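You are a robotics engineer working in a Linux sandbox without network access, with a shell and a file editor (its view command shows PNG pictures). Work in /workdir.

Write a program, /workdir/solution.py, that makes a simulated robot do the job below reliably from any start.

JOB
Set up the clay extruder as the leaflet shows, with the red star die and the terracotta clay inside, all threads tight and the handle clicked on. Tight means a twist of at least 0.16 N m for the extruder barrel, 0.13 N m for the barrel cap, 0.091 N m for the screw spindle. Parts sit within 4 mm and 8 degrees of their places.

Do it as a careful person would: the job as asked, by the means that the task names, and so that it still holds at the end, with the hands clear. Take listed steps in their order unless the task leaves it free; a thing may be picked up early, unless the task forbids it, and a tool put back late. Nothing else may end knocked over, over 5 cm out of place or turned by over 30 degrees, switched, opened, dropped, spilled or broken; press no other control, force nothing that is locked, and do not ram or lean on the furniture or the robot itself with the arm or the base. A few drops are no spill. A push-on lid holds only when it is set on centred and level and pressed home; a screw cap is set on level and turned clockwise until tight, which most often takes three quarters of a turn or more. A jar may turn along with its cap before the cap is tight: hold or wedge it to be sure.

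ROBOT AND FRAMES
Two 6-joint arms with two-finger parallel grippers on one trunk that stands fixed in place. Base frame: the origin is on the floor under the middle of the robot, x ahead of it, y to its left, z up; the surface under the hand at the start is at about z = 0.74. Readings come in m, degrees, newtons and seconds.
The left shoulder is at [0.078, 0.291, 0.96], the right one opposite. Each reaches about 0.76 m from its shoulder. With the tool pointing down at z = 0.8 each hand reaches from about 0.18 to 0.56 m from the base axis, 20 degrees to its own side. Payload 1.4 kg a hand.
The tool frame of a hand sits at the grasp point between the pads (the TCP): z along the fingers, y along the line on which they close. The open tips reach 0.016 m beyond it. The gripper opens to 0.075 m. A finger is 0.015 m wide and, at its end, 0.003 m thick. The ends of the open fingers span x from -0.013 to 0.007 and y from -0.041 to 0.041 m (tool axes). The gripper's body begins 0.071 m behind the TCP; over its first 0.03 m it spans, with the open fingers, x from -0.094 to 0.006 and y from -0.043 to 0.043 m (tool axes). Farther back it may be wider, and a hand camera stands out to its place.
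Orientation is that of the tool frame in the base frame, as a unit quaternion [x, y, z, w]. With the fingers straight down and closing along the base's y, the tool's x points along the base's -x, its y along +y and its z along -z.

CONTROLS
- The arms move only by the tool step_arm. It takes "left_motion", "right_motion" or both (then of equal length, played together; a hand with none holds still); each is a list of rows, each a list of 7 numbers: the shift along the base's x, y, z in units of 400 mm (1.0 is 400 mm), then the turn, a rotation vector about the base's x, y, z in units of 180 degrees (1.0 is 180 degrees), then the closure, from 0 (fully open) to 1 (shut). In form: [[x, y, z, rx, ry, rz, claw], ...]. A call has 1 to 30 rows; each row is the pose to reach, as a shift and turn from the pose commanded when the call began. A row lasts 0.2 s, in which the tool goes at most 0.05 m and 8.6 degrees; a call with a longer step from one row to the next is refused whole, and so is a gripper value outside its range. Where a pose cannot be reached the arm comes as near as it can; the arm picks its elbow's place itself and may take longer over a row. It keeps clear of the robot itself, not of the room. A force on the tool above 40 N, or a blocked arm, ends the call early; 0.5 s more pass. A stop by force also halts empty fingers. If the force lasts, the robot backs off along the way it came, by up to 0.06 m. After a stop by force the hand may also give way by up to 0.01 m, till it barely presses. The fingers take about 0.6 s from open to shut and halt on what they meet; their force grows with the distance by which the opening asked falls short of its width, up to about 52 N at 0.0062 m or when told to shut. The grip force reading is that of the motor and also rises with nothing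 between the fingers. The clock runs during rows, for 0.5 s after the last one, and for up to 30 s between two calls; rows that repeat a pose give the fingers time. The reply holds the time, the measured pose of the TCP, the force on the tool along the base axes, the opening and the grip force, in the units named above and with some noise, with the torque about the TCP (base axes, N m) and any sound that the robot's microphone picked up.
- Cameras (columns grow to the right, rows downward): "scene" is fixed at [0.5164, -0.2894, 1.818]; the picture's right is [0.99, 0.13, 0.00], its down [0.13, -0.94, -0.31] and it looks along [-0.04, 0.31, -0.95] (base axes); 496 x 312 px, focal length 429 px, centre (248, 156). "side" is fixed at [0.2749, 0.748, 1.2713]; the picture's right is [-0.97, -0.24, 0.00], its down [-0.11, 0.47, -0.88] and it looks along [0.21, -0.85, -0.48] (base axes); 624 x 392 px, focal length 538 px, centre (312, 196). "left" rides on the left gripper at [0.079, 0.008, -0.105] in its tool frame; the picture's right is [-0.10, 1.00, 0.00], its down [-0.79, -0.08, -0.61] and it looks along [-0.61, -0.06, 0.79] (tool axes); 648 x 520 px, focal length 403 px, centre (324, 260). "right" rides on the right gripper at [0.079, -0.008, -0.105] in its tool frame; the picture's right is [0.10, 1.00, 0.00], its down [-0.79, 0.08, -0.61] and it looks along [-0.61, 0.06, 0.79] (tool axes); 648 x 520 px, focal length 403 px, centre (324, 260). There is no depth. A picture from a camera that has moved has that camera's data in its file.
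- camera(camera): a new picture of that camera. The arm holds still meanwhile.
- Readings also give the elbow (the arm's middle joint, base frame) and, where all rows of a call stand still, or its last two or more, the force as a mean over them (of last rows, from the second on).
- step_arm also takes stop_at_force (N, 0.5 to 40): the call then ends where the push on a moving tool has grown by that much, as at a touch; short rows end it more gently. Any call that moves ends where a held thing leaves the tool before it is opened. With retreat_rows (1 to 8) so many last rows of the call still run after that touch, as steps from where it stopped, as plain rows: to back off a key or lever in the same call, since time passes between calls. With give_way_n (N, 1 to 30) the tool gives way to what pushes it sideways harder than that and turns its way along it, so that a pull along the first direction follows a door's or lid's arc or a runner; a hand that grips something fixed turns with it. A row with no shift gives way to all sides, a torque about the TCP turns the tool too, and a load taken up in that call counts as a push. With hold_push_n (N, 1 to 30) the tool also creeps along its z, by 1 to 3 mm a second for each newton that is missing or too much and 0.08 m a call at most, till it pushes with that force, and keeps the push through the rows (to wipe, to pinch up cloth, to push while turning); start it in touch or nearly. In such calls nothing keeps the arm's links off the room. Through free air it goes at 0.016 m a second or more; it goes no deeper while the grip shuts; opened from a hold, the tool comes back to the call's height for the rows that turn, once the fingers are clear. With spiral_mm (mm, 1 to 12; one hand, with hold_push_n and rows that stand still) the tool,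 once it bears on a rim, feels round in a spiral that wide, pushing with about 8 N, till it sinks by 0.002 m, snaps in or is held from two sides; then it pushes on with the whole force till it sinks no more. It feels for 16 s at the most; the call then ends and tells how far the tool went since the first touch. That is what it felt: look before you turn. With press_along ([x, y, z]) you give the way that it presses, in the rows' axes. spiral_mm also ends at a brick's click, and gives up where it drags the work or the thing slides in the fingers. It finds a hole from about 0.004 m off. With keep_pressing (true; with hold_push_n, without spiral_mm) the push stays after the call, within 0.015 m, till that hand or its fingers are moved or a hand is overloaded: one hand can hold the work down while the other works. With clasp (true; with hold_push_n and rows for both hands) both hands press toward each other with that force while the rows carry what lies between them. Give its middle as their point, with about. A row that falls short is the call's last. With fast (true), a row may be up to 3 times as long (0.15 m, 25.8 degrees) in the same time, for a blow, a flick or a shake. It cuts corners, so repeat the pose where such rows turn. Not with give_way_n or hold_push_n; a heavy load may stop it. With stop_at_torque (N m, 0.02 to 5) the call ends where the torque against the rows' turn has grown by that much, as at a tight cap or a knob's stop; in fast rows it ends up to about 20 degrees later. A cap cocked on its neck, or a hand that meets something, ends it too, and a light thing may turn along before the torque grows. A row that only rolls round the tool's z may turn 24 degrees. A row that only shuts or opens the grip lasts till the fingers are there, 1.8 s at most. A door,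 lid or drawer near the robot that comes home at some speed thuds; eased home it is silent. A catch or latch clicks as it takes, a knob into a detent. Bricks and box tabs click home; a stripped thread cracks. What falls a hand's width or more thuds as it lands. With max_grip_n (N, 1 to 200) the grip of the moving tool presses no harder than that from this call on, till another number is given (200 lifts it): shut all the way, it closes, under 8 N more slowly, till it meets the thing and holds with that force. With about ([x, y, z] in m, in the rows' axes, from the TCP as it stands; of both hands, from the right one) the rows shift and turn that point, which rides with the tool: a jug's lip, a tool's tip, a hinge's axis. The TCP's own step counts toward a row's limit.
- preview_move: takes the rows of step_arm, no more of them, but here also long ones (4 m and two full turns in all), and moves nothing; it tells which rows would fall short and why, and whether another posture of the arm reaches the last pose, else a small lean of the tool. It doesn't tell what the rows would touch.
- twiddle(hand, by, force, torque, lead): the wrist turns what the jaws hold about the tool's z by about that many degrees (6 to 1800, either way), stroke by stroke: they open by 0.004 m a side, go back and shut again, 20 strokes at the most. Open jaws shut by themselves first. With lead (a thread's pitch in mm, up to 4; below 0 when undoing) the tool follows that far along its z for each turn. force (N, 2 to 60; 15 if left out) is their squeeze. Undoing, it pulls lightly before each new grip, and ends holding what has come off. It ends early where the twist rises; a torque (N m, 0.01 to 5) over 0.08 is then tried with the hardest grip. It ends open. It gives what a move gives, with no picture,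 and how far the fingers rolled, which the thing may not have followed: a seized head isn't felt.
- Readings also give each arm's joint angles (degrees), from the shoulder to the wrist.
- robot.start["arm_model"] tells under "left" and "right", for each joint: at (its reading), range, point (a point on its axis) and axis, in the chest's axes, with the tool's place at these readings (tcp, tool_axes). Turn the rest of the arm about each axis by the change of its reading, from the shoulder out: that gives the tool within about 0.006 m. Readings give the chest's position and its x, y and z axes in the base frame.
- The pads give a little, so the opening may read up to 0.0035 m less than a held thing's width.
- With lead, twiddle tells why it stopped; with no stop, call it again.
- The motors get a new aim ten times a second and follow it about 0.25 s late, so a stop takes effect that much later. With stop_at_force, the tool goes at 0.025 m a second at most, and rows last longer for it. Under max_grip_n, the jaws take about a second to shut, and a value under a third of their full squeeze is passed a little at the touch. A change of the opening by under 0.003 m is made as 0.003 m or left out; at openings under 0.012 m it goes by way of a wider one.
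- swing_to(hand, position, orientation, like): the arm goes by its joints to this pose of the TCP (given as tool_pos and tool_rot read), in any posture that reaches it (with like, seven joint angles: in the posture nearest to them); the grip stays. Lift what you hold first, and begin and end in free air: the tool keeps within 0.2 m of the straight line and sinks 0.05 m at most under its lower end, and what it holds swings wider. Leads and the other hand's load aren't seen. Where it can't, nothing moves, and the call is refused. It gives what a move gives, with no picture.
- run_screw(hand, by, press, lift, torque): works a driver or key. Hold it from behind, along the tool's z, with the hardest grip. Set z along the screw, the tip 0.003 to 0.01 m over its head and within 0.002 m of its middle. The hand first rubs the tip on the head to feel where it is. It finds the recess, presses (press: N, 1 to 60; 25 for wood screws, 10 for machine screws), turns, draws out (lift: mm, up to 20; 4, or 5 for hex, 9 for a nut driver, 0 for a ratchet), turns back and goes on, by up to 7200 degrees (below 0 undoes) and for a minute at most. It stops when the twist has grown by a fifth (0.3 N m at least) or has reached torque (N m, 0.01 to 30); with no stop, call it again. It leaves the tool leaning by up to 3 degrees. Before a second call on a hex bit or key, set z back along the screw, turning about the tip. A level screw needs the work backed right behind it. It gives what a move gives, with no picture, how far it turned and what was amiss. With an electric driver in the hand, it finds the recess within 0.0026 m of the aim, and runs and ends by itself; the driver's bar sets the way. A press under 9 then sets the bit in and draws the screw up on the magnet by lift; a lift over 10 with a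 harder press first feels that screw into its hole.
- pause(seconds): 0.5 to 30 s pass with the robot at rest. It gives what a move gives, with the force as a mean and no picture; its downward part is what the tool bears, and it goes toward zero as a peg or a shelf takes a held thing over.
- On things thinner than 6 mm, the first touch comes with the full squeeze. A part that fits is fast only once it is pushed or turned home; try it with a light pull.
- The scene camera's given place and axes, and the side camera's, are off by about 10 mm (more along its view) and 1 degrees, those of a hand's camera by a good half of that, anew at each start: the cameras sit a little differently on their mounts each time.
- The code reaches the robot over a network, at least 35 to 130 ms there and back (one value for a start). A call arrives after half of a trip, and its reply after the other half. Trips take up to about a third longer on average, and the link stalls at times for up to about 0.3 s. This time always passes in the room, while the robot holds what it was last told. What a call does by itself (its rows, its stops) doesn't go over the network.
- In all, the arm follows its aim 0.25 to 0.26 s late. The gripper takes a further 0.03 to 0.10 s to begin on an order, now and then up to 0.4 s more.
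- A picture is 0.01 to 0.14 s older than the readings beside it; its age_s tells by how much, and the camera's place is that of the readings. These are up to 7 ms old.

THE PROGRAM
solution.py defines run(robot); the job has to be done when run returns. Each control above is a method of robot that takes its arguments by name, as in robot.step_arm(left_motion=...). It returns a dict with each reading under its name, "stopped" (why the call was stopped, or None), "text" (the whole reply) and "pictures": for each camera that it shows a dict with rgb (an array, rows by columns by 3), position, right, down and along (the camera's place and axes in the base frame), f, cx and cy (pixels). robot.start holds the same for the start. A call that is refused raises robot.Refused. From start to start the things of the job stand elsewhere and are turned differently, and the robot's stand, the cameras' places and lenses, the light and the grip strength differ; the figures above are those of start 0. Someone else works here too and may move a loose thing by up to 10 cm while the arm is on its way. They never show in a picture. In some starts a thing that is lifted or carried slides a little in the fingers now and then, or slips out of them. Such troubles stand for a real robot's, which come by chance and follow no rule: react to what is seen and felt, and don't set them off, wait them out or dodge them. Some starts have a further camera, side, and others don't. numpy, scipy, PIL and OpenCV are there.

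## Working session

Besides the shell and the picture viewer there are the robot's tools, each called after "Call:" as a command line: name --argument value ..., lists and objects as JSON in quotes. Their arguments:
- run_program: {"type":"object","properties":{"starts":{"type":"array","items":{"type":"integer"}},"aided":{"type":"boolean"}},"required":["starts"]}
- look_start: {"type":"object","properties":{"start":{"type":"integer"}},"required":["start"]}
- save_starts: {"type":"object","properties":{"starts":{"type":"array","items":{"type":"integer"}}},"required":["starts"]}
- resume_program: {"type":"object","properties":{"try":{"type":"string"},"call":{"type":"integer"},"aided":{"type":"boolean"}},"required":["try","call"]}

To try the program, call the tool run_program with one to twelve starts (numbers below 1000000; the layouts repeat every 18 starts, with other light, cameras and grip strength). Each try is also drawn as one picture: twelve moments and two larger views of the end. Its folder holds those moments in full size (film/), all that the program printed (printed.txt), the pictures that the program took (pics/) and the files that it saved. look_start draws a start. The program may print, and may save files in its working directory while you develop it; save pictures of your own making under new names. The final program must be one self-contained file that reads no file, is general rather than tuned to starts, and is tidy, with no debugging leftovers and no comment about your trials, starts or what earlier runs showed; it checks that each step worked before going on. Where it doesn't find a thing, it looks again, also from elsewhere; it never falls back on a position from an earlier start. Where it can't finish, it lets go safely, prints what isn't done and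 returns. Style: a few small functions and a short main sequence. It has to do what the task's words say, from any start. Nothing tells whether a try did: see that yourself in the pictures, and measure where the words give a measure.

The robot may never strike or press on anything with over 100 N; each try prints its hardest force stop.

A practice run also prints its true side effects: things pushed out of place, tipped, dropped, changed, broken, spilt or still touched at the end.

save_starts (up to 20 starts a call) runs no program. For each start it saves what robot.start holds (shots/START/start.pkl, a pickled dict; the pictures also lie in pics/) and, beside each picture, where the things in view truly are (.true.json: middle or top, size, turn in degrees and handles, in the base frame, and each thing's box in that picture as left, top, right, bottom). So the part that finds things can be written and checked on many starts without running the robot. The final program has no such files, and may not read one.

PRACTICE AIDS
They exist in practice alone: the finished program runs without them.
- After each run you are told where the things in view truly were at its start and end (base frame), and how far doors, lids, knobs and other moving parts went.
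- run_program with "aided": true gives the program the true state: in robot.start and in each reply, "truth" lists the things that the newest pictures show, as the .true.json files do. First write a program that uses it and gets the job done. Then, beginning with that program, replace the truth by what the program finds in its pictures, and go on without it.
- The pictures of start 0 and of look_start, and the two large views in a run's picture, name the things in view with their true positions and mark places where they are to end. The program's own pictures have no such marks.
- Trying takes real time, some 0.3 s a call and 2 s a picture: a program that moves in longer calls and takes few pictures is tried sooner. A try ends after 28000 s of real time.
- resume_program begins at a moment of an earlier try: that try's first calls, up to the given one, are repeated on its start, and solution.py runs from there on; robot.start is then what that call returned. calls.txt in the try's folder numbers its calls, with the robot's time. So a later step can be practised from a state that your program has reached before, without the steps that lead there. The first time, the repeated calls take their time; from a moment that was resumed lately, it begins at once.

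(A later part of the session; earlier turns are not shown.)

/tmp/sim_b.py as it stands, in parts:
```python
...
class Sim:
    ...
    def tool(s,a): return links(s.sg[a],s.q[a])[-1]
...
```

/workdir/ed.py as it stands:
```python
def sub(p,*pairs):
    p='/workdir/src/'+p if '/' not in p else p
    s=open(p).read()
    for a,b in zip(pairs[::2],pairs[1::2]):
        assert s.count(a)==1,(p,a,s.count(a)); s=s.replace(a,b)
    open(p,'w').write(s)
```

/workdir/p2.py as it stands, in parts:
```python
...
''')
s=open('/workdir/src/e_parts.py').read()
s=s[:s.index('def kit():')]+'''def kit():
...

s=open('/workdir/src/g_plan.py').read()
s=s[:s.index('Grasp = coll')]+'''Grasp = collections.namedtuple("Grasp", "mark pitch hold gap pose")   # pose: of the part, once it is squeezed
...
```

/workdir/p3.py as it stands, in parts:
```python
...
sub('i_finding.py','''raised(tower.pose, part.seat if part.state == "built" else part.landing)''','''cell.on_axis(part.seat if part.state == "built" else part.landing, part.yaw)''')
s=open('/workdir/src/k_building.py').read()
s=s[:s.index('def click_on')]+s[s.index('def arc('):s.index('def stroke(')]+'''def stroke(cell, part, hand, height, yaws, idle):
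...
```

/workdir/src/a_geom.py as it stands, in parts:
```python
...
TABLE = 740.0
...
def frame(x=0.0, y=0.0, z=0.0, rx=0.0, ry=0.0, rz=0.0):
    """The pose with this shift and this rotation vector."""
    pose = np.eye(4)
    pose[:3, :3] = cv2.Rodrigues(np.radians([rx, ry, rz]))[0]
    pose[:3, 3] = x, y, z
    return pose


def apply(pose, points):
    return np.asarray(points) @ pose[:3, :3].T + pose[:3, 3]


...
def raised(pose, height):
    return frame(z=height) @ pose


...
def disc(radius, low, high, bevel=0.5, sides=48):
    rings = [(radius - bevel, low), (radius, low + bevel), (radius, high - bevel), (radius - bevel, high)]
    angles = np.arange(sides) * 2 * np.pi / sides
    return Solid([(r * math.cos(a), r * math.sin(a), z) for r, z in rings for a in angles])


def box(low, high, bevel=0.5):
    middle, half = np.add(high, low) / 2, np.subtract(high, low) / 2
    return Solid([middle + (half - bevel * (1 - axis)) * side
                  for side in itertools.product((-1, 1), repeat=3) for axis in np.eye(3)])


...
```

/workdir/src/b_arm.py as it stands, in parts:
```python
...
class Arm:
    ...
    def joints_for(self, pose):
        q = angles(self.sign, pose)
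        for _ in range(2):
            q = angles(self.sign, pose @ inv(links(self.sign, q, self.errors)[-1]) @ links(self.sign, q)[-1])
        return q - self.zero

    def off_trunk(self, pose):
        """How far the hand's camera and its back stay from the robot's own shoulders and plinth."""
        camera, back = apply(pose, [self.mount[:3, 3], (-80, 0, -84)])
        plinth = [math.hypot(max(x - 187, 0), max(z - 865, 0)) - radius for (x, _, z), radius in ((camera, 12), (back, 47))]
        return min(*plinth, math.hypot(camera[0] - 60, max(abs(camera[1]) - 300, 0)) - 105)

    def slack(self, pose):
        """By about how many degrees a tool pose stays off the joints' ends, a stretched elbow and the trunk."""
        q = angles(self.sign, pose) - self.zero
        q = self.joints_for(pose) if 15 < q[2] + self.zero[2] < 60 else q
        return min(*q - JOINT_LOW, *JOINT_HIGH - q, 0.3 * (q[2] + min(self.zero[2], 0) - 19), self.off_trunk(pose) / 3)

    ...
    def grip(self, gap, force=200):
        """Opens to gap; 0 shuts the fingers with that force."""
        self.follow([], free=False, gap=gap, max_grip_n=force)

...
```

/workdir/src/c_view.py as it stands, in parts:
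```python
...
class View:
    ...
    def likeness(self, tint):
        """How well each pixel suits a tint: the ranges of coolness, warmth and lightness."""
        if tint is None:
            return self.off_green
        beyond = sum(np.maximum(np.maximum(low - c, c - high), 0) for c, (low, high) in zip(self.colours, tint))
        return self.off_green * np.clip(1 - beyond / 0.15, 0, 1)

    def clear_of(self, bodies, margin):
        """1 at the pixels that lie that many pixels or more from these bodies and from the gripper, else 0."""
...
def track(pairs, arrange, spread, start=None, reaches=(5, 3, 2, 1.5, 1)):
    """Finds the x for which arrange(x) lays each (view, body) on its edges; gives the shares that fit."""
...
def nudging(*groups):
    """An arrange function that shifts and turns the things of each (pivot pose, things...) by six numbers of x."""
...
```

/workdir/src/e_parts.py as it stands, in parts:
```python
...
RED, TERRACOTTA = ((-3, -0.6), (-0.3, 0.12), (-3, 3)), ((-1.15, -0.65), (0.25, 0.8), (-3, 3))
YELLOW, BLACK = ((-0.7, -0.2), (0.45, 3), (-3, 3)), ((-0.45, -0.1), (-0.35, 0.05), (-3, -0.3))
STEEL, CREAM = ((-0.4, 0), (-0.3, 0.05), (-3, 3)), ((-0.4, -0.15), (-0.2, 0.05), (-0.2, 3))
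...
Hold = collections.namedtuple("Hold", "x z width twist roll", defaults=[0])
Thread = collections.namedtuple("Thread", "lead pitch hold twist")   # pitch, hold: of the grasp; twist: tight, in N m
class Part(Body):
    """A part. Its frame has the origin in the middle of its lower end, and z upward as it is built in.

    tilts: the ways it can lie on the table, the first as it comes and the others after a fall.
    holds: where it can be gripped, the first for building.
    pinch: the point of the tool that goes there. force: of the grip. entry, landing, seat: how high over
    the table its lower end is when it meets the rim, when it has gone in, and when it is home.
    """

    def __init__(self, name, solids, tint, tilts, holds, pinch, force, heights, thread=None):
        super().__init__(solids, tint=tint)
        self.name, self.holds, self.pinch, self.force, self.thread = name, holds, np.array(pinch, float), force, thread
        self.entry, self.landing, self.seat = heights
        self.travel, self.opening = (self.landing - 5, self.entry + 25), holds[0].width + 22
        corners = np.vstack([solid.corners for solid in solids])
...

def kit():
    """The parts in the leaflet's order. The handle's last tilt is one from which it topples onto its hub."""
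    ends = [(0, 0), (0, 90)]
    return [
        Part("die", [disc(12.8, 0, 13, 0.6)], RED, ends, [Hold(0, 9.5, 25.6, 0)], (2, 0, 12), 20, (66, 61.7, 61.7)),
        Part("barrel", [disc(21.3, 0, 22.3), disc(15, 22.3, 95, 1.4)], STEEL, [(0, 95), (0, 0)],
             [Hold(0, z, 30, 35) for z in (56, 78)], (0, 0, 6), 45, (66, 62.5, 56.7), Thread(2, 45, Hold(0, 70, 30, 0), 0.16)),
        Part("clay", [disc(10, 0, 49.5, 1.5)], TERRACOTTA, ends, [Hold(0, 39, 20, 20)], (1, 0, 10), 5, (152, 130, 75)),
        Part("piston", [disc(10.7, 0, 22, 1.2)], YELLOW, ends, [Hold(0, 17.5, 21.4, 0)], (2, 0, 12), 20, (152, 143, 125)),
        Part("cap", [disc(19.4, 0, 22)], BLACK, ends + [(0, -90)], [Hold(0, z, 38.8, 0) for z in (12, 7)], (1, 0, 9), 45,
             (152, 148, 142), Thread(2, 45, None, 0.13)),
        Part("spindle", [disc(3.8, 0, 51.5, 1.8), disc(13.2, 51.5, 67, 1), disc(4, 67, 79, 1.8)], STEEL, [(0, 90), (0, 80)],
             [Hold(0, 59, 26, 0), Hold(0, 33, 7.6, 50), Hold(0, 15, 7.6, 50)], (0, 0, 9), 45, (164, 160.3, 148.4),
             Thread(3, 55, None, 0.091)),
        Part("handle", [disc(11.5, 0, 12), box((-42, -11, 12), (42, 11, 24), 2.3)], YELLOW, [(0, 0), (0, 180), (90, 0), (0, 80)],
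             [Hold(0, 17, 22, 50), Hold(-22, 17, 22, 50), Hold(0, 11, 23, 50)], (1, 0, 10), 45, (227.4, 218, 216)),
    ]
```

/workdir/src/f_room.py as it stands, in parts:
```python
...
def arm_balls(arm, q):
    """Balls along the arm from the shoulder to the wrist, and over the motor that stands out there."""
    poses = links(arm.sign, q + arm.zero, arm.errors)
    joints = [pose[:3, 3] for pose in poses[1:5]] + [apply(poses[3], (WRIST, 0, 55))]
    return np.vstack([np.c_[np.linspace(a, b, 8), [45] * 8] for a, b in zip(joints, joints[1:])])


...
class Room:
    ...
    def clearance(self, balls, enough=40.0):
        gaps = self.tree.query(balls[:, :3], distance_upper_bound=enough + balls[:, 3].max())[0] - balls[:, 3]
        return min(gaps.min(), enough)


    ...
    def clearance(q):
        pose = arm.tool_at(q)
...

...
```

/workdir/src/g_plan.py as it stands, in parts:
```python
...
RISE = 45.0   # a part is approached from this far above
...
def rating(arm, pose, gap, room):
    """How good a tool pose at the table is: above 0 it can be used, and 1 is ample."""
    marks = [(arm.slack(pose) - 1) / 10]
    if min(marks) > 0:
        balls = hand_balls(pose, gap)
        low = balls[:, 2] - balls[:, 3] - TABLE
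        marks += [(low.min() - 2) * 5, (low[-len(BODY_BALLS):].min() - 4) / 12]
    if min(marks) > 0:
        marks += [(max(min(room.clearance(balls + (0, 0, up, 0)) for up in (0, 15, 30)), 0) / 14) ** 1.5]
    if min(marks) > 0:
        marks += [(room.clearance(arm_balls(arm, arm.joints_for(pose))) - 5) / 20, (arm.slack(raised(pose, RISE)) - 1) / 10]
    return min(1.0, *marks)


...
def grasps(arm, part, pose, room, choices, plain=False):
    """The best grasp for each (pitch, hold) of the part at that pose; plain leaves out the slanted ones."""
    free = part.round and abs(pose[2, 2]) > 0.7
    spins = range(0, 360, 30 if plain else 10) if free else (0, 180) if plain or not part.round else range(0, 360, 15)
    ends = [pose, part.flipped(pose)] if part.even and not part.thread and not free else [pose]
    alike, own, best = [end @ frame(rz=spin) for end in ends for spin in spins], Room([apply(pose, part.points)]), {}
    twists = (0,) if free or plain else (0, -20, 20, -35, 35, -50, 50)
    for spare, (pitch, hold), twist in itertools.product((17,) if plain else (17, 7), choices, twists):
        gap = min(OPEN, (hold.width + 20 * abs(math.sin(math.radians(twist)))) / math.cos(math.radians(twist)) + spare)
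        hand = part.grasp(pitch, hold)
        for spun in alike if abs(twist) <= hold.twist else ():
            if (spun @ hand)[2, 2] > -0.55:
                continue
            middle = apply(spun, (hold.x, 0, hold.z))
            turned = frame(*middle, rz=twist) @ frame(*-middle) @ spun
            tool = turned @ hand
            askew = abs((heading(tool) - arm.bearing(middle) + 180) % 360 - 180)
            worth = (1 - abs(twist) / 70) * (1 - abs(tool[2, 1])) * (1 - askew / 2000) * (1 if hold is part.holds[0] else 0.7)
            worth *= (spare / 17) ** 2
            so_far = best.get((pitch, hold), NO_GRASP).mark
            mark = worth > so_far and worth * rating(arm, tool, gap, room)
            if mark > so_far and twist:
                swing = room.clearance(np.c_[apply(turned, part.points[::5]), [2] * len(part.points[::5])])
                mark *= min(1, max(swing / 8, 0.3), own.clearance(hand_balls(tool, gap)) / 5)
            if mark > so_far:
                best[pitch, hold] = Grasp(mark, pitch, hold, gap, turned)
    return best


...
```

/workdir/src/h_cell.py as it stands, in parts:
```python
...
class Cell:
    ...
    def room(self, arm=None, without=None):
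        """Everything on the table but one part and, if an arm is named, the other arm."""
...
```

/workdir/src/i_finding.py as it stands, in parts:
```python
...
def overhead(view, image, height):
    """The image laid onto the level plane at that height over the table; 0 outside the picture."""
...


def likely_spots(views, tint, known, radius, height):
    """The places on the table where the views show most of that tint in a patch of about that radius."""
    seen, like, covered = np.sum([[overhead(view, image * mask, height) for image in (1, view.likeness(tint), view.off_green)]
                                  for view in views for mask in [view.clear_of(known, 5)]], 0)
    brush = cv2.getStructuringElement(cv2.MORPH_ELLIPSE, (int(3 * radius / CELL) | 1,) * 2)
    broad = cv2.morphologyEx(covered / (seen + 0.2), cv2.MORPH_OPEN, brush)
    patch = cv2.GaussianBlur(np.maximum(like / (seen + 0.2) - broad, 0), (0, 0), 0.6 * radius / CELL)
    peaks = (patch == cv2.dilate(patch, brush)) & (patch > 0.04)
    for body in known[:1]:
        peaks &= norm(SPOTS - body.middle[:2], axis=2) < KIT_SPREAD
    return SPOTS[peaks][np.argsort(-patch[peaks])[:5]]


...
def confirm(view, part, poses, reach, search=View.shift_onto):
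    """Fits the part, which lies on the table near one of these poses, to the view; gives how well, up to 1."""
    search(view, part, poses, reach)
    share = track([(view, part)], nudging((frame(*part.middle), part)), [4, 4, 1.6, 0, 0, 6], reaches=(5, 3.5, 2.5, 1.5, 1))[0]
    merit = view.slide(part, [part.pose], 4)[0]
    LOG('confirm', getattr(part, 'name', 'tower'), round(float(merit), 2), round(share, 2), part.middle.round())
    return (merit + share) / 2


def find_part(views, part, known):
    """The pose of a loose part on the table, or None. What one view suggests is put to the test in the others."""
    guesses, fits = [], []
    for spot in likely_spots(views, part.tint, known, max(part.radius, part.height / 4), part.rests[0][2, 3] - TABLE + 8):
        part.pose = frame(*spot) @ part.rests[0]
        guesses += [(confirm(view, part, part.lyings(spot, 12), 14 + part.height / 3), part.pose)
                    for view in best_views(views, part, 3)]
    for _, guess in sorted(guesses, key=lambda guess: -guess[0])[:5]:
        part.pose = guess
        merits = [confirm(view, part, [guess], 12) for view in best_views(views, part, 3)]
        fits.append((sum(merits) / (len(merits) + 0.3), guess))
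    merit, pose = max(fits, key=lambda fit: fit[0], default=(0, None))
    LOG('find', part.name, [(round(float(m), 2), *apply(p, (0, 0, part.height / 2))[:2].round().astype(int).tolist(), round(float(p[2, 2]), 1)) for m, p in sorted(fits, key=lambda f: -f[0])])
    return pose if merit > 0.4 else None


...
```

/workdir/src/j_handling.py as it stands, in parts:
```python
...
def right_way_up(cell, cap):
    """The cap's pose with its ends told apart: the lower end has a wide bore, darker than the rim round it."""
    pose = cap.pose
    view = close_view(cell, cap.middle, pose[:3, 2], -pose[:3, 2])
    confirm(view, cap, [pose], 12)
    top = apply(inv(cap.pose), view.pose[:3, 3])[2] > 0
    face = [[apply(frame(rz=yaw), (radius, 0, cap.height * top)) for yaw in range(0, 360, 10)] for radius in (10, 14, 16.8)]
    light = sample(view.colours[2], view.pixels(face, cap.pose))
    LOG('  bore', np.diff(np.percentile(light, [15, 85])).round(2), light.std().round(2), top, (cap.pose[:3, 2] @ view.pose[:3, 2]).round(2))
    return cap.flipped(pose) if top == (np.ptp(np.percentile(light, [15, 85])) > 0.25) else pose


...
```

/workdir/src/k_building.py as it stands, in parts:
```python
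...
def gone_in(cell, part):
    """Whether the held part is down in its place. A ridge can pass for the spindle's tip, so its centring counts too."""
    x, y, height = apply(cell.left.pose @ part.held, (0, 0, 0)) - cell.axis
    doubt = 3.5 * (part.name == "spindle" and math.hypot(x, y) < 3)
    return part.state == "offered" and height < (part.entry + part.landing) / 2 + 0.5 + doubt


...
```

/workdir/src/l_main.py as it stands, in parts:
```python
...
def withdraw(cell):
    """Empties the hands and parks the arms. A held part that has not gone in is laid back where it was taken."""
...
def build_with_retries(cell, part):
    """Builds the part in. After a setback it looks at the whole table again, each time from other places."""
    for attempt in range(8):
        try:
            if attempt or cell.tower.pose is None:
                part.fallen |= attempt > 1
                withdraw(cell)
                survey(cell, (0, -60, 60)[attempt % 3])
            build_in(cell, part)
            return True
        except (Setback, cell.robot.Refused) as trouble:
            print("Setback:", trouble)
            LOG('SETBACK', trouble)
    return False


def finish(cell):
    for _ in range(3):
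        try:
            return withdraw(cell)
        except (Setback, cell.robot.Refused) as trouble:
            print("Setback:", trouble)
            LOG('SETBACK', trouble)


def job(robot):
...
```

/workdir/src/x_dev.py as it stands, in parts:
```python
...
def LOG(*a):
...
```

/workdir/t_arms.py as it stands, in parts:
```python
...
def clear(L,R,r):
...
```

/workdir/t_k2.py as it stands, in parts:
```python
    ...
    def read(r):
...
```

```bash
cd /workdir; cat ed.py; cat > /tmp/tidy1.py <<'EOF'
import sys; sys.path.insert(0,'/workdir')
from ed import sub
sub('src/b_arm.py',
'''        plinth = [math.hypot(max(x - 187, 0), max(z - 865, 0)) - radius for (x, _, z), radius in ((camera, 12), (back, 47))]
''','''        plinth = [math.hypot(max(x - 187, 0), max(z - 865, 0)) - radius
                  for (x, _, z), radius in ((camera, 12), (back, 47))]
''')
s=open('/workdir/src/e_parts.py').read()
i=s.index('def kit():')
s=s[:i]+'''def kit():
    """The parts in the leaflet's order. The handle's last tilt is one from which it topples onto its hub."""
    ends = [(0, 0), (0, 90)]
    return [
        Part("die", [disc(12.8, 0, 13, 0.6)], RED, tilts=ends, holds=[Hold(0, 9.5, 25.6, 0)],
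             pinch=(2, 0, 12), force=20, heights=(66, 61.7, 61.7)),
        Part("barrel", [disc(21.3, 0, 22.3), disc(15, 22.3, 95, 1.4)], STEEL, tilts=[(0, 95), (0, 0)],
             holds=[Hold(0, 56, 30, 35), Hold(0, 78, 30, 35)],
             pinch=(0, 0, 6), force=45, heights=(66, 62.5, 56.7), thread=Thread(2, 45, Hold(0, 70, 30, 0), 0.16)),
        Part("clay", [disc(10, 0, 49.5, 1.5)], TERRACOTTA, tilts=ends, holds=[Hold(0, 39, 20, 20)],
             pinch=(1, 0, 10), force=5, heights=(152, 130, 75)),
        Part("piston", [disc(10.7, 0, 22, 1.2)], YELLOW, tilts=ends, holds=[Hold(0, 17.5, 21.4, 0)],
             pinch=(2, 0, 12), force=20, heights=(152, 143, 125)),
        Part("cap", [disc(19.4, 0, 22)], BLACK, tilts=ends + [(0, -90)],
             holds=[Hold(0, 12, 38.8, 0), Hold(0, 7, 38.8, 0)],
             pinch=(1, 0, 9), force=45, heights=(152, 148, 142), thread=Thread(2, 45, None, 0.13)),
        Part("spindle", [disc(3.8, 0, 51.5, 1.8), disc(13.2, 51.5, 67, 1), disc(4, 67, 79, 1.8)], STEEL,
             tilts=[(0, 90), (0, 80)], holds=[Hold(0, 59, 26, 0), Hold(0, 33, 7.6, 50), Hold(0, 15, 7.6, 50)],
             pinch=(0, 0, 9), force=45, heights=(164, 160.3, 148.4), thread=Thread(3, 55, None, 0.091)),
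        Part("handle", [disc(11.5, 0, 12), box((-42, -11, 12), (42, 11, 24), 2.3)], YELLOW,
             tilts=[(0, 0), (0, 180), (90, 0), (0, 80)],
             holds=[Hold(0, 17, 22, 50), Hold(-22, 17, 22, 50), Hold(0, 11, 23, 50)],
             pinch=(1, 0, 10), force=45, heights=(227.4, 218, 216)),
    ]


'''
open('/workdir/src/e_parts.py','w').write(s)
sub('src/e_parts.py','''pinch: the point of the tool that goes there. force: of the grip. entry, landing, seat: how high over
    the table its lower end is when it meets the rim, when it has gone in, and when it is home.''',
'''pinch: the point of the tool that goes there. force: of the grip, in N.
    heights: of its lower end over the table when it meets the rim, when it has gone in, and when it is home.''')
sub('src/g_plan.py',
'''        marks += [(room.clearance(arm_balls(arm, arm.joints_for(pose))) - 5) / 20, (arm.slack(raised(pose, RISE)) - 1) / 10]
''','''        marks += [(room.clearance(arm_balls(arm, arm.joints_for(pose))) - 5) / 20,
                  (arm.slack(raised(pose, RISE)) - 1) / 10]
''',
'''            worth = (1 - abs(twist) / 70) * (1 - abs(tool[2, 1])) * (1 - askew / 2000) * (1 if hold is part.holds[0] else 0.7)
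            worth *= (spare / 17) ** 2
''','''            worth = (1 - abs(twist) / 70) * (1 - abs(tool[2, 1])) * (1 - askew / 2000)
            worth *= (1 if hold is part.holds[0] else 0.7) * (spare / 17) ** 2
''')
sub('src/i_finding.py',
'''    seen, like, covered = np.sum([[overhead(view, image * mask, height) for image in (1, view.likeness(tint), view.off_green)]
                                  for view in views for mask in [view.clear_of(known, 5)]], 0)
''','''    masks = [view.clear_of(known, 5) for view in views]
    seen, like, covered = np.sum([[overhead(view, image * mask, height)
                                   for image in (1, view.likeness(tint), view.off_green)]
                                  for view, mask in zip(views, masks)], 0)
''',
'''    share = track([(view, part)], nudging((frame(*part.middle), part)), [4, 4, 1.6, 0, 0, 6], reaches=(5, 3.5, 2.5, 1.5, 1))[0]
''','''    arrange = nudging((frame(*part.middle), part))
    share = track([(view, part)], arrange, [4, 4, 1.6, 0, 0, 6], reaches=(5, 3.5, 2.5, 1.5, 1))[0]
''',
'''    guesses, fits = [], []
    for spot in likely_spots(views, part.tint, known, max(part.radius, part.height / 4), part.rests[0][2, 3] - TABLE + 8):
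''','''    guesses, fits, radius = [], [], max(part.radius, part.height / 4)
    for spot in likely_spots(views, part.tint, known, radius, part.rests[0][2, 3] - TABLE + 8):
''')
sub('src/j_handling.py',
'''    face = [[apply(frame(rz=yaw), (radius, 0, cap.height * top)) for yaw in range(0, 360, 10)] for radius in (10, 14, 16.8)]
''','''    face = [[apply(frame(rz=yaw), (radius, 0, cap.height * top)) for yaw in range(0, 360, 10)]
            for radius in (10, 14, 16.8)]
''')
sub('src/k_building.py',
'''"""Whether the held part is down in its place. A ridge can pass for the spindle's tip, so its centring counts too."""''',
'''"""Whether the held part is down in its place. A ridge can pass for the spindle's tip, so centring counts too."""''')
sub('src/l_main.py','''        except (Setback, cell.robot.Refused) as trouble:
            print("Setback:", trouble)
            LOG('SETBACK', trouble)
    return False
''','''        except Exception as trouble:   # a setback, a refused call or a fit that had nothing to go by
            print(f"Setback with the {part.name}: {trouble}")
            LOG('SETBACK', trouble, '' if isinstance(trouble, Setback) else traceback.format_exc())
    return False
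''','''def finish(cell):
    for _ in range(3):
        try:
            return withdraw(cell)
        except (Setback, cell.robot.Refused) as trouble:
            print("Setback:", trouble)
            LOG('SETBACK', trouble)
''','''def finish(cell):
    """Gets the hands clear."""
    for _ in range(3):
        try:
            return withdraw(cell)
        except Exception as trouble:
            print("Setback in getting the hands clear:", trouble)
            LOG('SETBACK', trouble, '' if isinstance(trouble, Setback) else traceback.format_exc())
''')
EOF
python3 /tmp/tidy1.py; python3 final.py /tmp/final.py
cat > unused.py <<'EOF'
import ast,sys,re,collections
src=open(sys.argv[1]).read(); t=ast.parse(src)
loads=collections.Counter(n.id for n in ast.walk(t) if isinstance(n,ast.Name) and isinstance(n.ctx,ast.Load))
attrs=collections.Counter(n.attr for n in ast.walk(t) if isinstance(n,ast.Attribute) and isinstance(n.ctx,ast.Load))
for n in ast.walk(t):
    if isinstance(n,(ast.FunctionDef,ast.ClassDef)) and not loads[n.name] and not attrs[n.name] and not n.name.startswith('__'): print('unused def',n.name)
    if isinstance(n,ast.Attribute) and isinstance(n.ctx,ast.Store) and not attrs[n.attr]: print('unused attr',n.attr)
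    if isinstance(n,(ast.Import,ast.ImportFrom)):
        for a in n.names:
            if not loads[(a.asname or a.name)]: print('unused import',a.name)
    if isinstance(n,ast.FunctionDef):
        L={m.id for m in ast.walk(n) if isinstance(m,ast.Name) and isinstance(m.ctx,ast.Load)}
        for v in {m.id for m in ast.walk(n) if isinstance(m,ast.Name) and isinstance(m.ctx,ast.Store)}|{a.arg for a in n.args.args}:
            if v not in L and v!='_': print('unused',n.name,v)
for n in t.body:
    if isinstance(n,ast.Assign):
        for m in ast.walk(n):
            if isinstance(m,ast.Name) and isinstance(m.ctx,ast.Store) and not loads[m.id]: print('unused global',m.id)
import builtins
stores={n.id for n in ast.walk(t) if isinstance(n,ast.Name) and isinstance(n.ctx,ast.Store)}|{n.name for n in ast.walk(t) if isinstance(n,(ast.FunctionDef,ast.ClassDef,ast.ExceptHandler))}|{n.arg for n in ast.walk(t) if isinstance(n,ast.arg)}|{a.asname or a.name for n in ast.walk(t) if isinstance(n,(ast.Import,ast.ImportFrom)) for a in n.names}
print('undefined',[k for k in loads if k not in stores and not hasattr(builtins,k)])
EOF
python3 unused.py /tmp/final.py
```

```text
def sub(p,*pairs):
    p='/workdir/src/'+p if '/' not in p else p
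    s=open(p).read()
    for a,b in zip(pairs[::2],pairs[1::2]):
        assert s.count(a)==1,(p,a,s.count(a)); s=s.replace(a,b)
    open(p,'w').write(s)
1628 lines
undefined []
```

```bash
cd /workdir; python3 final.py; cp solution.py bak/final_0135.py; OMP_NUM_THREADS=1 timeout 500 python3 sim.py 7 2>&1 | tail -5
```

```text
1628 lines
The extruder is set up.
layout 7 calls 421 pics 133 sim 1009 real 98 [('die', 0, 0, 62), ('bar', 0, 0, 57), ('cla', 0, 0, 75), ('pis', 0, 0, 125), ('cap', 0, 0, 142), ('spi', 0, 0, 148), ('han', 0, 0, 216)]
```

Call:
run_program --starts '[300,301,302,303,304,305,306,307,308,309,310,311]' --aided false

```text
start 300: the program ran to its end; ended at 1085 s after 599 calls; force stops 0; side effects: none; picture: runs/038_start300/film.png
truly, at the start (base frame, m): star die middle [0.568, 0.277, 0.746], turned -87.0 degrees; terracotta clay roll middle [0.341, 0.234, 0.765], turned -147.0 degrees; brass piston middle [0.417, 0.134, 0.751], turned -76.0 degrees; extruder barrel middle [0.616, 0.379, 0.759], turned 115.0 degrees; barrel cap middle [0.425, 0.025, 0.751], turned -99.0 degrees; screw spindle middle [0.639, 0.141, 0.753], turned 87.0 degrees; tee handle middle [0.603, -0.076, 0.752], turned -60.0 degrees; stamper channel middle [0.48, -0.441, 0.762], turned -86.0 degrees; square die middle [0.475, 0.33, 0.746], turned -70.0 degrees; letter e block middle [0.555, -0.41, 0.754], turned -90.0 degrees; letter a block middle [0.555, -0.47, 0.754], turned 86.0 degrees; extruder stand middle [0.512, 0.15, 0.773], turned -90.0 degrees; strap die middle [0.475, 0.39, 0.746], turned -70.0 degrees; stamper cradle middle [0.495, -0.65, 0.755], turned -90.0 degrees; spindle block middle [0.55, 0.025, 0.755], turned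 -90.0 degrees
truly, at the end (base frame, m): star die middle [0.51, 0.15, 0.808], turned -104.0 degrees; terracotta clay roll middle [0.509, 0.151, 0.84], turned -167.0 degrees; brass piston middle [0.51, 0.15, 0.876], turned -75.0 degrees; extruder barrel middle [0.51, 0.15, 0.845], turned -146.0 degrees; barrel cap middle [0.51, 0.15, 0.893], turned -45.0 degrees; screw spindle middle [0.151, 0.162, 0.059], turned -13.0 degrees; tee handle middle [0.603, -0.076, 0.752], turned -60.0 degrees; stamper channel middle [0.48, -0.441, 0.762], turned -86.0 degrees; strap die middle [0.475, 0.39, 0.746], turned -70.0 degrees; square die middle [0.475, 0.33, 0.746], turned -70.0 degrees; letter e block middle [0.555, -0.41, 0.754], turned -90.0 degrees; letter a block middle [0.555, -0.47, 0.754], turned 86.0 degrees; stamper cradle middle [0.495, -0.65, 0.755], turned -90.0 degrees; extruder stand middle [0.513, 0.15, 0.773], turned -90.0 degrees
Setback with the spindle: stopped in row 6 (left hand): the held thing left the tool; the commanded pose is now the measured one
Setback with the spindle: the spindle is not to be seen
Setback with the spindle: the spindle is not to be seen
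Setback with the spindle: the spindle is not to be seen
Setback with the spindle: the spindle is not to be seen
Setback with the spindle: the spindle is not to be seen
Setback with the spindle: the spindle is not to be seen
Setback with the spindle: the spindle is not to be seen
Not built in: spindle, handle

start 301: the program ran to its end; ended at 1372 s after 670 calls; force stops 0; side effects: none; picture: runs/038_start301/film.png
truly, at the start (base frame, m): star die middle [0.365, 0.055, 0.746], turned -6.0 degrees; terracotta clay roll middle [0.602, 0.138, 0.765], turned 121.0 degrees; brass piston middle [0.44, 0.257, 0.751], turned 122.0 degrees; extruder barrel middle [0.368, 0.225, 0.759], turned 77.0 degrees; barrel cap middle [0.606, -0.095, 0.751], turned 174.0 degrees; screw spindle middle [0.488, -0.052, 0.753], turned -87.0 degrees; tee handle middle [0.701, 0.127, 0.752], turned -66.0 degrees; extruder stand middle [0.512, 0.15, 0.773], turned -90.0 degrees; square die middle [0.475, 0.33, 0.746], turned -70.0 degrees; stamper channel middle [0.48, -0.441, 0.762], turned -86.0 degrees; strap die middle [0.475, 0.39, 0.746], turned -70.0 degrees; spindle block middle [0.55, 0.025, 0.755], turned -90.0 degrees; letter e block middle [0.555, -0.41, 0.754], turned -90.0 degrees; letter a block middle [0.555, -0.47, 0.754], turned 86.0 degrees; stamper cradle middle [0.495, -0.65, 0.755], turned -90.0 degrees
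truly, at the end (base frame, m): star die middle [0.51, 0.151, 0.808], turned 18.0 degrees; terracotta clay roll middle [0.512, 0.149, 0.84], turned 170.0 degrees; brass piston middle [0.511, 0.15, 0.876], turned 110.0 degrees; extruder barrel middle [0.511, 0.15, 0.844], turned -158.0 degrees; barrel cap middle [0.511, 0.15, 0.893], turned -121.0 degrees; screw spindle middle [0.511, 0.15, 0.928], turned 24.0 degrees; tee handle middle [0.511, 0.15, 0.968], turned -19.0 degrees; stamper channel middle [0.48, -0.441, 0.762], turned -86.0 degrees; strap die middle [0.475, 0.39, 0.746], turned -70.0 degrees; square die middle [0.475, 0.33, 0.746], turned -70.0 degrees; letter e block middle [0.555, -0.41, 0.754], turned -90.0 degrees; letter a block middle [0.555, -0.47, 0.754], turned 86.0 degrees; stamper cradle middle [0.495, -0.65, 0.755], turned -90.0 degrees; extruder stand middle [0.513, 0.15, 0.773], turned -90.0 degrees
Setback with the die: stopped in row 5 (left hand): the held thing left the tool; the commanded pose is now the measured one
Setback with the spindle: the spindle is not where it was
The extruder is set up.

start 302: the program ran to its end; ended at 1233 s after 627 calls; force stops 0; side effects: none; picture: runs/038_start302/film.png
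truly, at the start (base frame, m): star die middle [0.371, 0.181, 0.746], turned -100.0 degrees; terracotta clay roll middle [0.559, 0.253, 0.765], turned 137.0 degrees; brass piston middle [0.653, -0.034, 0.751], turned 116.0 degrees; extruder barrel middle [0.606, 0.425, 0.759], turned -74.0 degrees; barrel cap middle [0.336, 0.075, 0.751], turned 142.0 degrees; screw spindle middle [0.464, -0.177, 0.753], turned -142.0 degrees; tee handle middle [0.417, 0.082, 0.752], turned -70.0 degrees; extruder stand middle [0.512, 0.15, 0.773], turned -90.0 degrees; square die middle [0.475, 0.33, 0.746], turned -70.0 degrees; strap die middle [0.475, 0.39, 0.746], turned -70.0 degrees; spindle block middle [0.55, 0.025, 0.755], turned -90.0 degrees; stamper channel middle [0.48, -0.441, 0.762], turned -86.0 degrees; letter e block middle [0.555, -0.41, 0.754], turned -90.0 degrees
truly, at the end (base frame, m): star die middle [0.511, 0.15, 0.808], turned -96.0 degrees; terracotta clay roll middle [0.511, 0.15, 0.84], turned 120.0 degrees; brass piston middle [0.51, 0.149, 0.876], turned 141.0 degrees; extruder barrel middle [0.51, 0.15, 0.844], turned -145.0 degrees; barrel cap middle [0.51, 0.15, 0.893], turned -163.0 degrees; screw spindle middle [0.51, 0.15, 0.928], turned 151.0 degrees; tee handle middle [0.51, 0.15, 0.968], turned -21.0 degrees; stamper channel middle [0.48, -0.441, 0.762], turned -86.0 degrees; strap die middle [0.475, 0.39, 0.746], turned -70.0 degrees; square die middle [0.475, 0.33, 0.746], turned -70.0 degrees; letter e block middle [0.555, -0.41, 0.754], turned -90.0 degrees; letter a block middle [0.555, -0.47, 0.754], turned 86.0 degrees; stamper cradle middle [0.495, -0.65, 0.755], turned -90.0 degrees; extruder stand middle [0.513, 0.15, 0.773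], turned -90.0 degrees
Setback with the piston: the piston is not where it was
The extruder is set up.

start 303: the program ran to its end; ended at 1173 s after 589 calls; force stops 0; side effects: none; picture: runs/038_start303/film.png
truly, at the start (base frame, m): star die middle [0.544, 0.413, 0.746], turned 64.0 degrees; terracotta clay roll middle [0.604, 0.492, 0.765], turned -12.0 degrees; brass piston middle [0.61, 0.17, 0.751], turned -99.0 degrees; extruder barrel middle [0.358, 0.285, 0.759], turned 96.0 degrees; barrel cap middle [0.403, 0.088, 0.751], turned 116.0 degrees; screw spindle middle [0.375, 0.38, 0.753], turned 23.0 degrees; tee handle middle [0.669, -0.073, 0.752], turned -117.0 degrees; stamper channel middle [0.48, -0.341, 0.762], turned -86.0 degrees; stamper cradle middle [0.495, -0.55, 0.755], turned -90.0 degrees; letter a block middle [0.555, -0.37, 0.754], turned 86.0 degrees; letter e block middle [0.555, -0.31, 0.754], turned -90.0 degrees; strap die middle [0.475, 0.49, 0.746], turned -70.0 degrees; square die middle [0.475, 0.43, 0.746], turned -70.0 degrees
truly, at the end (base frame, m): star die middle [0.51, 0.251, 0.808], turned 48.0 degrees; terracotta clay roll middle [0.509, 0.249, 0.84], turned -39.0 degrees; brass piston middle [0.51, 0.25, 0.876], turned -95.0 degrees; extruder barrel middle [0.51, 0.25, 0.844], turned -147.0 degrees; barrel cap middle [0.51, 0.25, 0.893], turned 173.0 degrees; screw spindle middle [0.51, 0.25, 0.928], turned -107.0 degrees; tee handle middle [0.51, 0.25, 0.968], turned -8.0 degrees; stamper channel middle [0.48, -0.341, 0.762], turned -86.0 degrees; square die middle [0.475, 0.43, 0.746], turned -70.0 degrees; strap die middle [0.475, 0.49, 0.746], turned -70.0 degrees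; stamper cradle middle [0.495, -0.55, 0.755], turned -90.0 degrees; extruder stand middle [0.513, 0.25, 0.773], turned -90.0 degrees; letter a block middle [0.555, -0.37, 0.754], turned 86.0 degrees; letter e block middle [0.555, -0.31, 0.754], turned -90.0 degrees; spindle block middle [0.55, 0.125, 0.755], turned -90.0 degrees
The extruder is set up.

start 304: the program ran to its end; ended at 1187 s after 593 calls; force stops 0; side effects: none; picture: runs/038_start304/film.png
truly, at the start (base frame, m): star die middle [0.347, 0.157, 0.746], turned -37.0 degrees; terracotta clay roll middle [0.548, 0.186, 0.765], turned -104.0 degrees; brass piston middle [0.62, -0.165, 0.751], turned 90.0 degrees; extruder barrel middle [0.46, 0.372, 0.759], turned 37.0 degrees; barrel cap middle [0.686, -0.133, 0.751], turned 162.0 degrees; screw spindle middle [0.359, -0.002, 0.753], turned -130.0 degrees; tee handle middle [0.293, -0.118, 0.752], turned 33.0 degrees; spindle block middle [0.55, -0.075, 0.755], turned -90.0 degrees; strap die middle [0.475, 0.29, 0.746], turned -70.0 degrees; extruder stand middle [0.512, 0.05, 0.773], turned -90.0 degrees; square die middle [0.475, 0.23, 0.746], turned -70.0 degrees
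truly, at the end (base frame, m): star die middle [0.51, 0.05, 0.808], turned -33.0 degrees; terracotta clay roll middle [0.509, 0.05, 0.84], turned -132.0 degrees; brass piston middle [0.51, 0.05, 0.876], turned 130.0 degrees; extruder barrel middle [0.51, 0.05, 0.844], turned -157.0 degrees; barrel cap middle [0.51, 0.05, 0.893], turned -102.0 degrees; screw spindle middle [0.51, 0.05, 0.928], turned -133.0 degrees; tee handle middle [0.51, 0.05, 0.968], turned 151.0 degrees; strap die middle [0.475, 0.29, 0.746], turned -70.0 degrees; stamper channel middle [0.48, -0.541, 0.762], turned -86.0 degrees; square die middle [0.475, 0.23, 0.746], turned -70.0 degrees; letter e block middle [0.555, -0.51, 0.754], turned -90.0 degrees; letter a block middle [0.555, -0.57, 0.754], turned 86.0 degrees
The extruder is set up.

start 305: the program ran to its end; ended at 1191 s after 612 calls; force stops 0; side effects: none; picture: runs/038_start305/film.png
truly, at the start (base frame, m): star die middle [0.393, 0.163, 0.746], turned -112.0 degrees; terracotta clay roll middle [0.325, 0.252, 0.765], turned 35.0 degrees; brass piston middle [0.39, -0.022, 0.751], turned -6.0 degrees; extruder barrel middle [0.623, 0.299, 0.759], turned 3.0 degrees; barrel cap middle [0.34, 0.108, 0.751], turned 170.0 degrees; screw spindle middle [0.662, 0.097, 0.753], turned -25.0 degrees; tee handle middle [0.441, -0.144, 0.752], turned 157.0 degrees; stamper channel middle [0.48, -0.491, 0.762], turned -86.0 degrees; strap die middle [0.475, 0.34, 0.746], turned -70.0 degrees; letter e block middle [0.555, -0.46, 0.754], turned -90.0 degrees; letter a block middle [0.555, -0.52, 0.754], turned 86.0 degrees; square die middle [0.475, 0.28, 0.746], turned -70.0 degrees; stamper cradle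 middle [0.495, -0.7, 0.755], turned -90.0 degrees
truly, at the end (base frame, m): star die middle [0.511, 0.1, 0.808], turned -117.0 degrees; terracotta clay roll middle [0.509, 0.1, 0.84], turned 50.0 degrees; brass piston middle [0.511, 0.099, 0.876], turned 13.0 degrees; extruder barrel middle [0.51, 0.1, 0.844], turned -158.0 degrees; barrel cap middle [0.51, 0.1, 0.893], turned -149.0 degrees; screw spindle middle [0.51, 0.1, 0.928], turned 145.0 degrees; tee handle middle [0.51, 0.1, 0.968], turned 156.0 degrees; strap die middle [0.475, 0.34, 0.746], turned -70.0 degrees; stamper channel middle [0.48, -0.491, 0.762], turned -86.0 degrees; square die middle [0.475, 0.28, 0.746], turned -70.0 degrees; letter e block middle [0.555, -0.46, 0.754], turned -90.0 degrees; letter a block middle [0.555, -0.52, 0.754], turned 86.0 degrees; stamper cradle middle [0.495, -0.7, 0.755], turned -90.0 degrees; extruder stand middle [0.513, 0.1, 0.773], turned -90.0 degrees
Setback with the spindle: stopped in row 6 (left hand): the held thing left the tool; the commanded pose is now the measured one
The extruder is set up.

start 306: the program ran to its end; ended at 1270 s after 632 calls; force stops 0; side effects: none; picture: runs/038_start306/film.png
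truly, at the start (base frame, m): star die middle [0.417, 0.231, 0.746], turned 12.0 degrees; terracotta clay roll middle [0.62, 0.171, 0.765], turned -174.0 degrees; brass piston middle [0.517, -0.14, 0.751], turned -46.0 degrees; extruder barrel middle [0.594, 0.253, 0.759], turned -176.0 degrees; barrel cap middle [0.617, -0.208, 0.751], turned -57.0 degrees; screw spindle middle [0.43, -0.179, 0.753], turned -119.0 degrees; tee handle middle [0.375, 0.129, 0.752], turned 101.0 degrees; square die middle [0.475, 0.23, 0.746], turned -70.0 degrees; strap die middle [0.475, 0.29, 0.746], turned -70.0 degrees; stamper channel middle [0.48, -0.541, 0.762], turned -86.0 degrees; extruder stand middle [0.512, 0.05, 0.773], turned -90.0 degrees; letter e block middle [0.555, -0.51, 0.754], turned -90.0 degrees; letter a block middle [0.555, -0.57, 0.754], turned 86.0 degrees; spindle block middle [0.55, -0.075, 0.755], turned -90.0 degrees; stamper cradle middle [0.495, -0.75, 0.755], turned -90.0 degrees
truly, at the end (base frame, m): star die middle [0.511, 0.05, 0.808], turned 14.0 degrees; terracotta clay roll middle [0.511, 0.048, 0.84], turned 169.0 degrees; brass piston middle [0.511, 0.049, 0.876], turned -59.0 degrees; extruder barrel middle [0.511, 0.05, 0.845], turned 173.0 degrees; barrel cap middle [0.511, 0.05, 0.893], turned 13.0 degrees; screw spindle middle [0.511, 0.05, 0.928], turned -135.0 degrees; tee handle middle [0.511, 0.05, 0.968], turned 151.0 degrees; strap die middle [0.475, 0.29, 0.746], turned -70.0 degrees; stamper channel middle [0.48, -0.541, 0.762], turned -86.0 degrees; square die middle [0.475, 0.23, 0.746], turned -70.0 degrees; letter e block middle [0.555, -0.51, 0.754], turned -90.0 degrees; letter a block middle [0.555, -0.57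, 0.754], turned 86.0 degrees
Setback with the barrel: stopped in row 6 (left hand): the held thing left the tool; the commanded pose is now the measured one
The extruder is set up.

start 307: the program ran to its end; ended at 1906 s after 991 calls; force stops 0; side effects: none; picture: runs/038_start307/film.png
truly, at the start (base frame, m): star die middle [0.502, -0.171, 0.746], turned -18.0 degrees; terracotta clay roll middle [0.679, 0.133, 0.765], turned 135.0 degrees; brass piston middle [0.582, 0.215, 0.751], turned 153.0 degrees; extruder barrel middle [0.481, 0.344, 0.759], turned 159.0 degrees; barrel cap middle [0.516, -0.096, 0.751], turned 166.0 degrees; screw spindle middle [0.68, -0.121, 0.753], turned -149.0 degrees; tee handle middle [0.45, 0.037, 0.752], turned 65.0 degrees; square die middle [0.525, 0.23, 0.746], turned -70.0 degrees; extruder stand middle [0.562, 0.05, 0.773], turned -90.0 degrees; strap die middle [0.525, 0.29, 0.746], turned -70.0 degrees; stamper channel middle [0.53, -0.541, 0.762], turned -86.0 degrees; spindle block middle [0.6, -0.075, 0.755], turned -90.0 degrees; letter e block middle [0.605, -0.51, 0.754], turned -90.0 degrees; letter a block middle [0.605, -0.57, 0.754], turned 86.0 degrees
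truly, at the end (base frame, m): star die middle [0.56, 0.05, 0.808], turned 9.0 degrees; terracotta clay roll middle [0.56, 0.049, 0.84], turned 123.0 degrees; brass piston middle [0.561, 0.049, 0.876], turned 132.0 degrees; extruder barrel middle [0.56, 0.05, 0.844], turned -86.0 degrees; barrel cap middle [0.56, 0.05, 0.893], turned -149.0 degrees; screw spindle middle [0.56, 0.05, 0.928], turned -158.0 degrees; tee handle middle [0.56, 0.05, 0.968], turned -27.0 degrees; strap die middle [0.525, 0.29, 0.746], turned -70.0 degrees; stamper channel middle [0.53, -0.541, 0.762], turned -86.0 degrees; square die middle [0.525, 0.23, 0.746], turned -70.0 degrees; letter e block middle [0.605, -0.51, 0.754], turned -90.0 degrees; letter a block middle [0.605, -0.57, 0.754], turned 86.0 degrees
Setback with the barrel: stopped in row 7 (left hand): the held thing left the tool; the commanded pose is now the measured one
Setback with the barrel: stopped in row 8 (left hand): the held thing left the tool; the commanded pose is now the measured one
Setback with the clay: stopped in row 6 (left hand): the held thing left the tool; the commanded pose is now the measured one
Setback with the handle: the handle is not to be seen
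Setback with the handle: the handle is not to be seen
Setback with the handle: there is no way to take the handle
Setback with the handle: there is no way to take the handle
Setback with the handle: there is no way to take the handle
Setback with the handle: there is no way to take the handle
The extruder is set up.

start 308: the program ran to its end; ended at 1289 s after 633 calls; force stops 0; side effects: none; picture: runs/038_start308/film.png
truly, at the start (base frame, m): star die middle [0.484, 0.381, 0.746], turned 152.0 degrees; terracotta clay roll middle [0.382, 0.273, 0.765], turned -44.0 degrees; brass piston middle [0.721, 0.172, 0.751], turned -42.0 degrees; extruder barrel middle [0.629, 0.367, 0.759], turned 42.0 degrees; barrel cap middle [0.679, -0.062, 0.751], turned -166.0 degrees; screw spindle middle [0.447, 0.151, 0.753], turned 173.0 degrees; tee handle middle [0.447, 0.038, 0.752], turned -56.0 degrees; stamper channel middle [0.48, -0.341, 0.762], turned -86.0 degrees; extruder stand middle [0.512, 0.25, 0.773], turned -90.0 degrees; stamper cradle middle [0.495, -0.55, 0.755], turned -90.0 degrees; letter a block middle [0.555, -0.37, 0.754], turned 86.0 degrees; letter e block middle [0.555, -0.31, 0.754], turned -90.0 degrees; square die middle [0.475, 0.43, 0.746], turned -70.0 degrees; spindle block middle [0.55, 0.125, 0.755], turned -90.0 degrees; strap die middle [0.475, 0.49, 0.746], turned -70.0 degrees
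truly, at the end (base frame, m): star die middle [0.51, 0.25, 0.808], turned -167.0 degrees; terracotta clay roll middle [0.511, 0.248, 0.84], turned -47.0 degrees; brass piston middle [0.511, 0.249, 0.876], turned -26.0 degrees; extruder barrel middle [0.511, 0.25, 0.845], turned -42.0 degrees; barrel cap middle [0.511, 0.25, 0.893], turned -89.0 degrees; screw spindle middle [0.511, 0.25, 0.928], turned -170.0 degrees; tee handle middle [0.511, 0.25, 0.968], turned -8.0 degrees; stamper channel middle [0.48, -0.341, 0.762], turned -86.0 degrees; square die middle [0.475, 0.43, 0.746], turned -70.0 degrees; strap die middle [0.475, 0.49, 0.746], turned -70.0 degrees; stamper cradle middle [0.495, -0.55, 0.755], turned -90.0 degrees; extruder stand middle [0.513, 0.25, 0.773], turned -90.0 degrees; letter a block middle [0.555, -0.37, 0.754], turned 86.0 degrees; letter e block middle [0.555, -0.31, 0.754], turned -90.0 degrees
Setback with the die: the die is not where it was
The extruder is set up.

start 309: the program ran to its end; ended at 1309 s after 661 calls; force stops 0; side effects: none; picture: runs/038_start309/film.png
truly, at the start (base frame, m): star die middle [0.448, 0.016, 0.746], turned -137.0 degrees; terracotta clay roll middle [0.639, 0.371, 0.765], turned 42.0 degrees; brass piston middle [0.668, -0.069, 0.751], turned -170.0 degrees; extruder barrel middle [0.366, 0.218, 0.759], turned 157.0 degrees; barrel cap middle [0.593, -0.054, 0.751], turned 162.0 degrees; screw spindle middle [0.544, 0.302, 0.753], turned 62.0 degrees; tee handle middle [0.395, -0.067, 0.752], turned -132.0 degrees; strap die middle [0.475, 0.39, 0.746], turned -70.0 degrees; square die middle [0.475, 0.33, 0.746], turned -70.0 degrees; spindle block middle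 [0.55, 0.025, 0.755], turned -90.0 degrees; extruder stand middle [0.512, 0.15, 0.773], turned -90.0 degrees; stamper channel middle [0.48, -0.441, 0.762], turned -86.0 degrees; letter e block middle [0.555, -0.41, 0.754], turned -90.0 degrees
truly, at the end (base frame, m): star die middle [0.51, 0.151, 0.808], turned -122.0 degrees; terracotta clay roll middle [0.51, 0.15, 0.84], turned 11.0 degrees; brass piston middle [0.511, 0.149, 0.876], turned -114.0 degrees; extruder barrel middle [0.51, 0.15, 0.844], turned -171.0 degrees; barrel cap middle [0.51, 0.15, 0.893], turned -151.0 degrees; screw spindle middle [0.51, 0.15, 0.928], turned 10.0 degrees; tee handle middle [0.51, 0.15, 0.968], turned -18.0 degrees; stamper channel middle [0.48, -0.441, 0.762], turned -86.0 degrees; strap die middle [0.475, 0.39, 0.746], turned -70.0 degrees; square die middle [0.475, 0.33, 0.746], turned -70.0 degrees; letter e block middle [0.555, -0.41, 0.754], turned -90.0 degrees; letter a block middle [0.555, -0.47, 0.754], turned 86.0 degrees; stamper cradle middle [0.495, -0.65, 0.755], turned -90.0 degrees; extruder stand middle [0.513, 0.15, 0.773], turned -90.0 degrees
Setback with the die: the die is not where it was
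Setback with the spindle: the spindle is not where it was
The extruder is set up.

start 310: the program ran to its end; ended at 1215 s after 589 calls; force stops 0; side effects: none; picture: runs/038_start310/film.png
truly, at the start (base frame, m): star die middle [0.4, 0.062, 0.746], turned -131.0 degrees; terracotta clay roll middle [0.634, 0.176, 0.765], turned 84.0 degrees; brass piston middle [0.469, 0.174, 0.751], turned 15.0 degrees; extruder barrel middle [0.555, 0.219, 0.759], turned 63.0 degrees; barrel cap middle [0.373, -0.211, 0.751], turned 73.0 degrees; screw spindle middle [0.609, -0.045, 0.753], turned -29.0 degrees; tee handle middle [0.497, -0.151, 0.752], turned -179.0 degrees; spindle block middle [0.55, -0.075, 0.755], turned -90.0 degrees; strap die middle [0.475, 0.29, 0.746], turned -70.0 degrees; extruder stand middle [0.512, 0.05, 0.773], turned -90.0 degrees; square die middle [0.475, 0.23, 0.746], turned -70.0 degrees
truly, at the end (base frame, m): star die middle [0.511, 0.05, 0.808], turned -122.0 degrees; terracotta clay roll middle [0.511, 0.051, 0.84], turned 81.0 degrees; brass piston middle [0.51, 0.05, 0.876], turned 7.0 degrees; extruder barrel middle [0.511, 0.049, 0.844], turned -157.0 degrees; barrel cap middle [0.511, 0.049, 0.893], turned 140.0 degrees; screw spindle middle [0.511, 0.049, 0.928], turned 121.0 degrees; tee handle middle [0.511, 0.049, 0.968], turned 151.0 degrees; strap die middle [0.475, 0.29, 0.746], turned -70.0 degrees; stamper channel middle [0.48, -0.541, 0.762], turned -86.0 degrees; square die middle [0.475, 0.23, 0.746], turned -70.0 degrees; letter e block middle [0.555, -0.51, 0.754], turned -90.0 degrees; letter a block middle [0.555, -0.57, 0.754], turned 86.0 degrees
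The extruder is set up.

start 311: the program ran to its end; ended at 1184 s after 564 calls; force stops 0; side effects: none; picture: runs/038_start311/film.png
truly, at the start (base frame, m): star die middle [0.582, 0.206, 0.746], turned -100.0 degrees; terracotta clay roll middle [0.345, 0.219, 0.765], turned -43.0 degrees; brass piston middle [0.4, 0.113, 0.751], turned -89.0 degrees; extruder barrel middle [0.414, 0.429, 0.759], turned 157.0 degrees; barrel cap middle [0.373, -0.005, 0.751], turned 1.0 degrees; screw spindle middle [0.337, 0.098, 0.753], turned 85.0 degrees; tee handle middle [0.635, -0.003, 0.752], turned -29.0 degrees; extruder stand middle [0.462, 0.3, 0.773], turned -90.0 degrees; square die middle [0.425, 0.48, 0.746], turned -70.0 degrees; spindle block middle [0.5, 0.175, 0.755], turned -90.0 degrees; strap die middle [0.425, 0.54, 0.746], turned -70.0 degrees; stamper channel middle [0.43, -0.291, 0.762], turned -86.0 degrees; letter e block middle [0.505, -0.26, 0.754], turned -90.0 degrees; letter a block middle [0.505, -0.32, 0.754], turned 86.0 degrees; extruder leaflet middle [0.767, 0.311, 0.873], turned -107.0 degrees
truly, at the end (base frame, m): star die middle [0.461, 0.299, 0.808], turned -93.0 degrees; terracotta clay roll middle [0.46, 0.3, 0.84], turned -26.0 degrees; brass piston middle [0.46, 0.3, 0.876], turned -59.0 degrees; extruder barrel middle [0.461, 0.3, 0.844], turned -129.0 degrees; barrel cap middle [0.461, 0.3, 0.893], turned 75.0 degrees; screw spindle middle [0.461, 0.3, 0.928], turned -147.0 degrees; tee handle middle [0.461, 0.3, 0.968], turned 0.0 degrees; stamper channel middle [0.43, -0.291, 0.762], turned -86.0 degrees; square die middle [0.425, 0.48, 0.746], turned -70.0 degrees; stamper cradle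 middle [0.445, -0.5, 0.755], turned -90.0 degrees; extruder stand middle [0.463, 0.3, 0.773], turned -90.0 degrees; strap die middle [0.425, 0.54, 0.746], turned -70.0 degrees; letter a block middle [0.505, -0.32, 0.754], turned 86.0 degrees; letter e block middle [0.505, -0.26, 0.754], turned -90.0 degrees; spindle block middle [0.5, 0.175, 0.755], turned -90.0 degrees
The extruder is set up.
```

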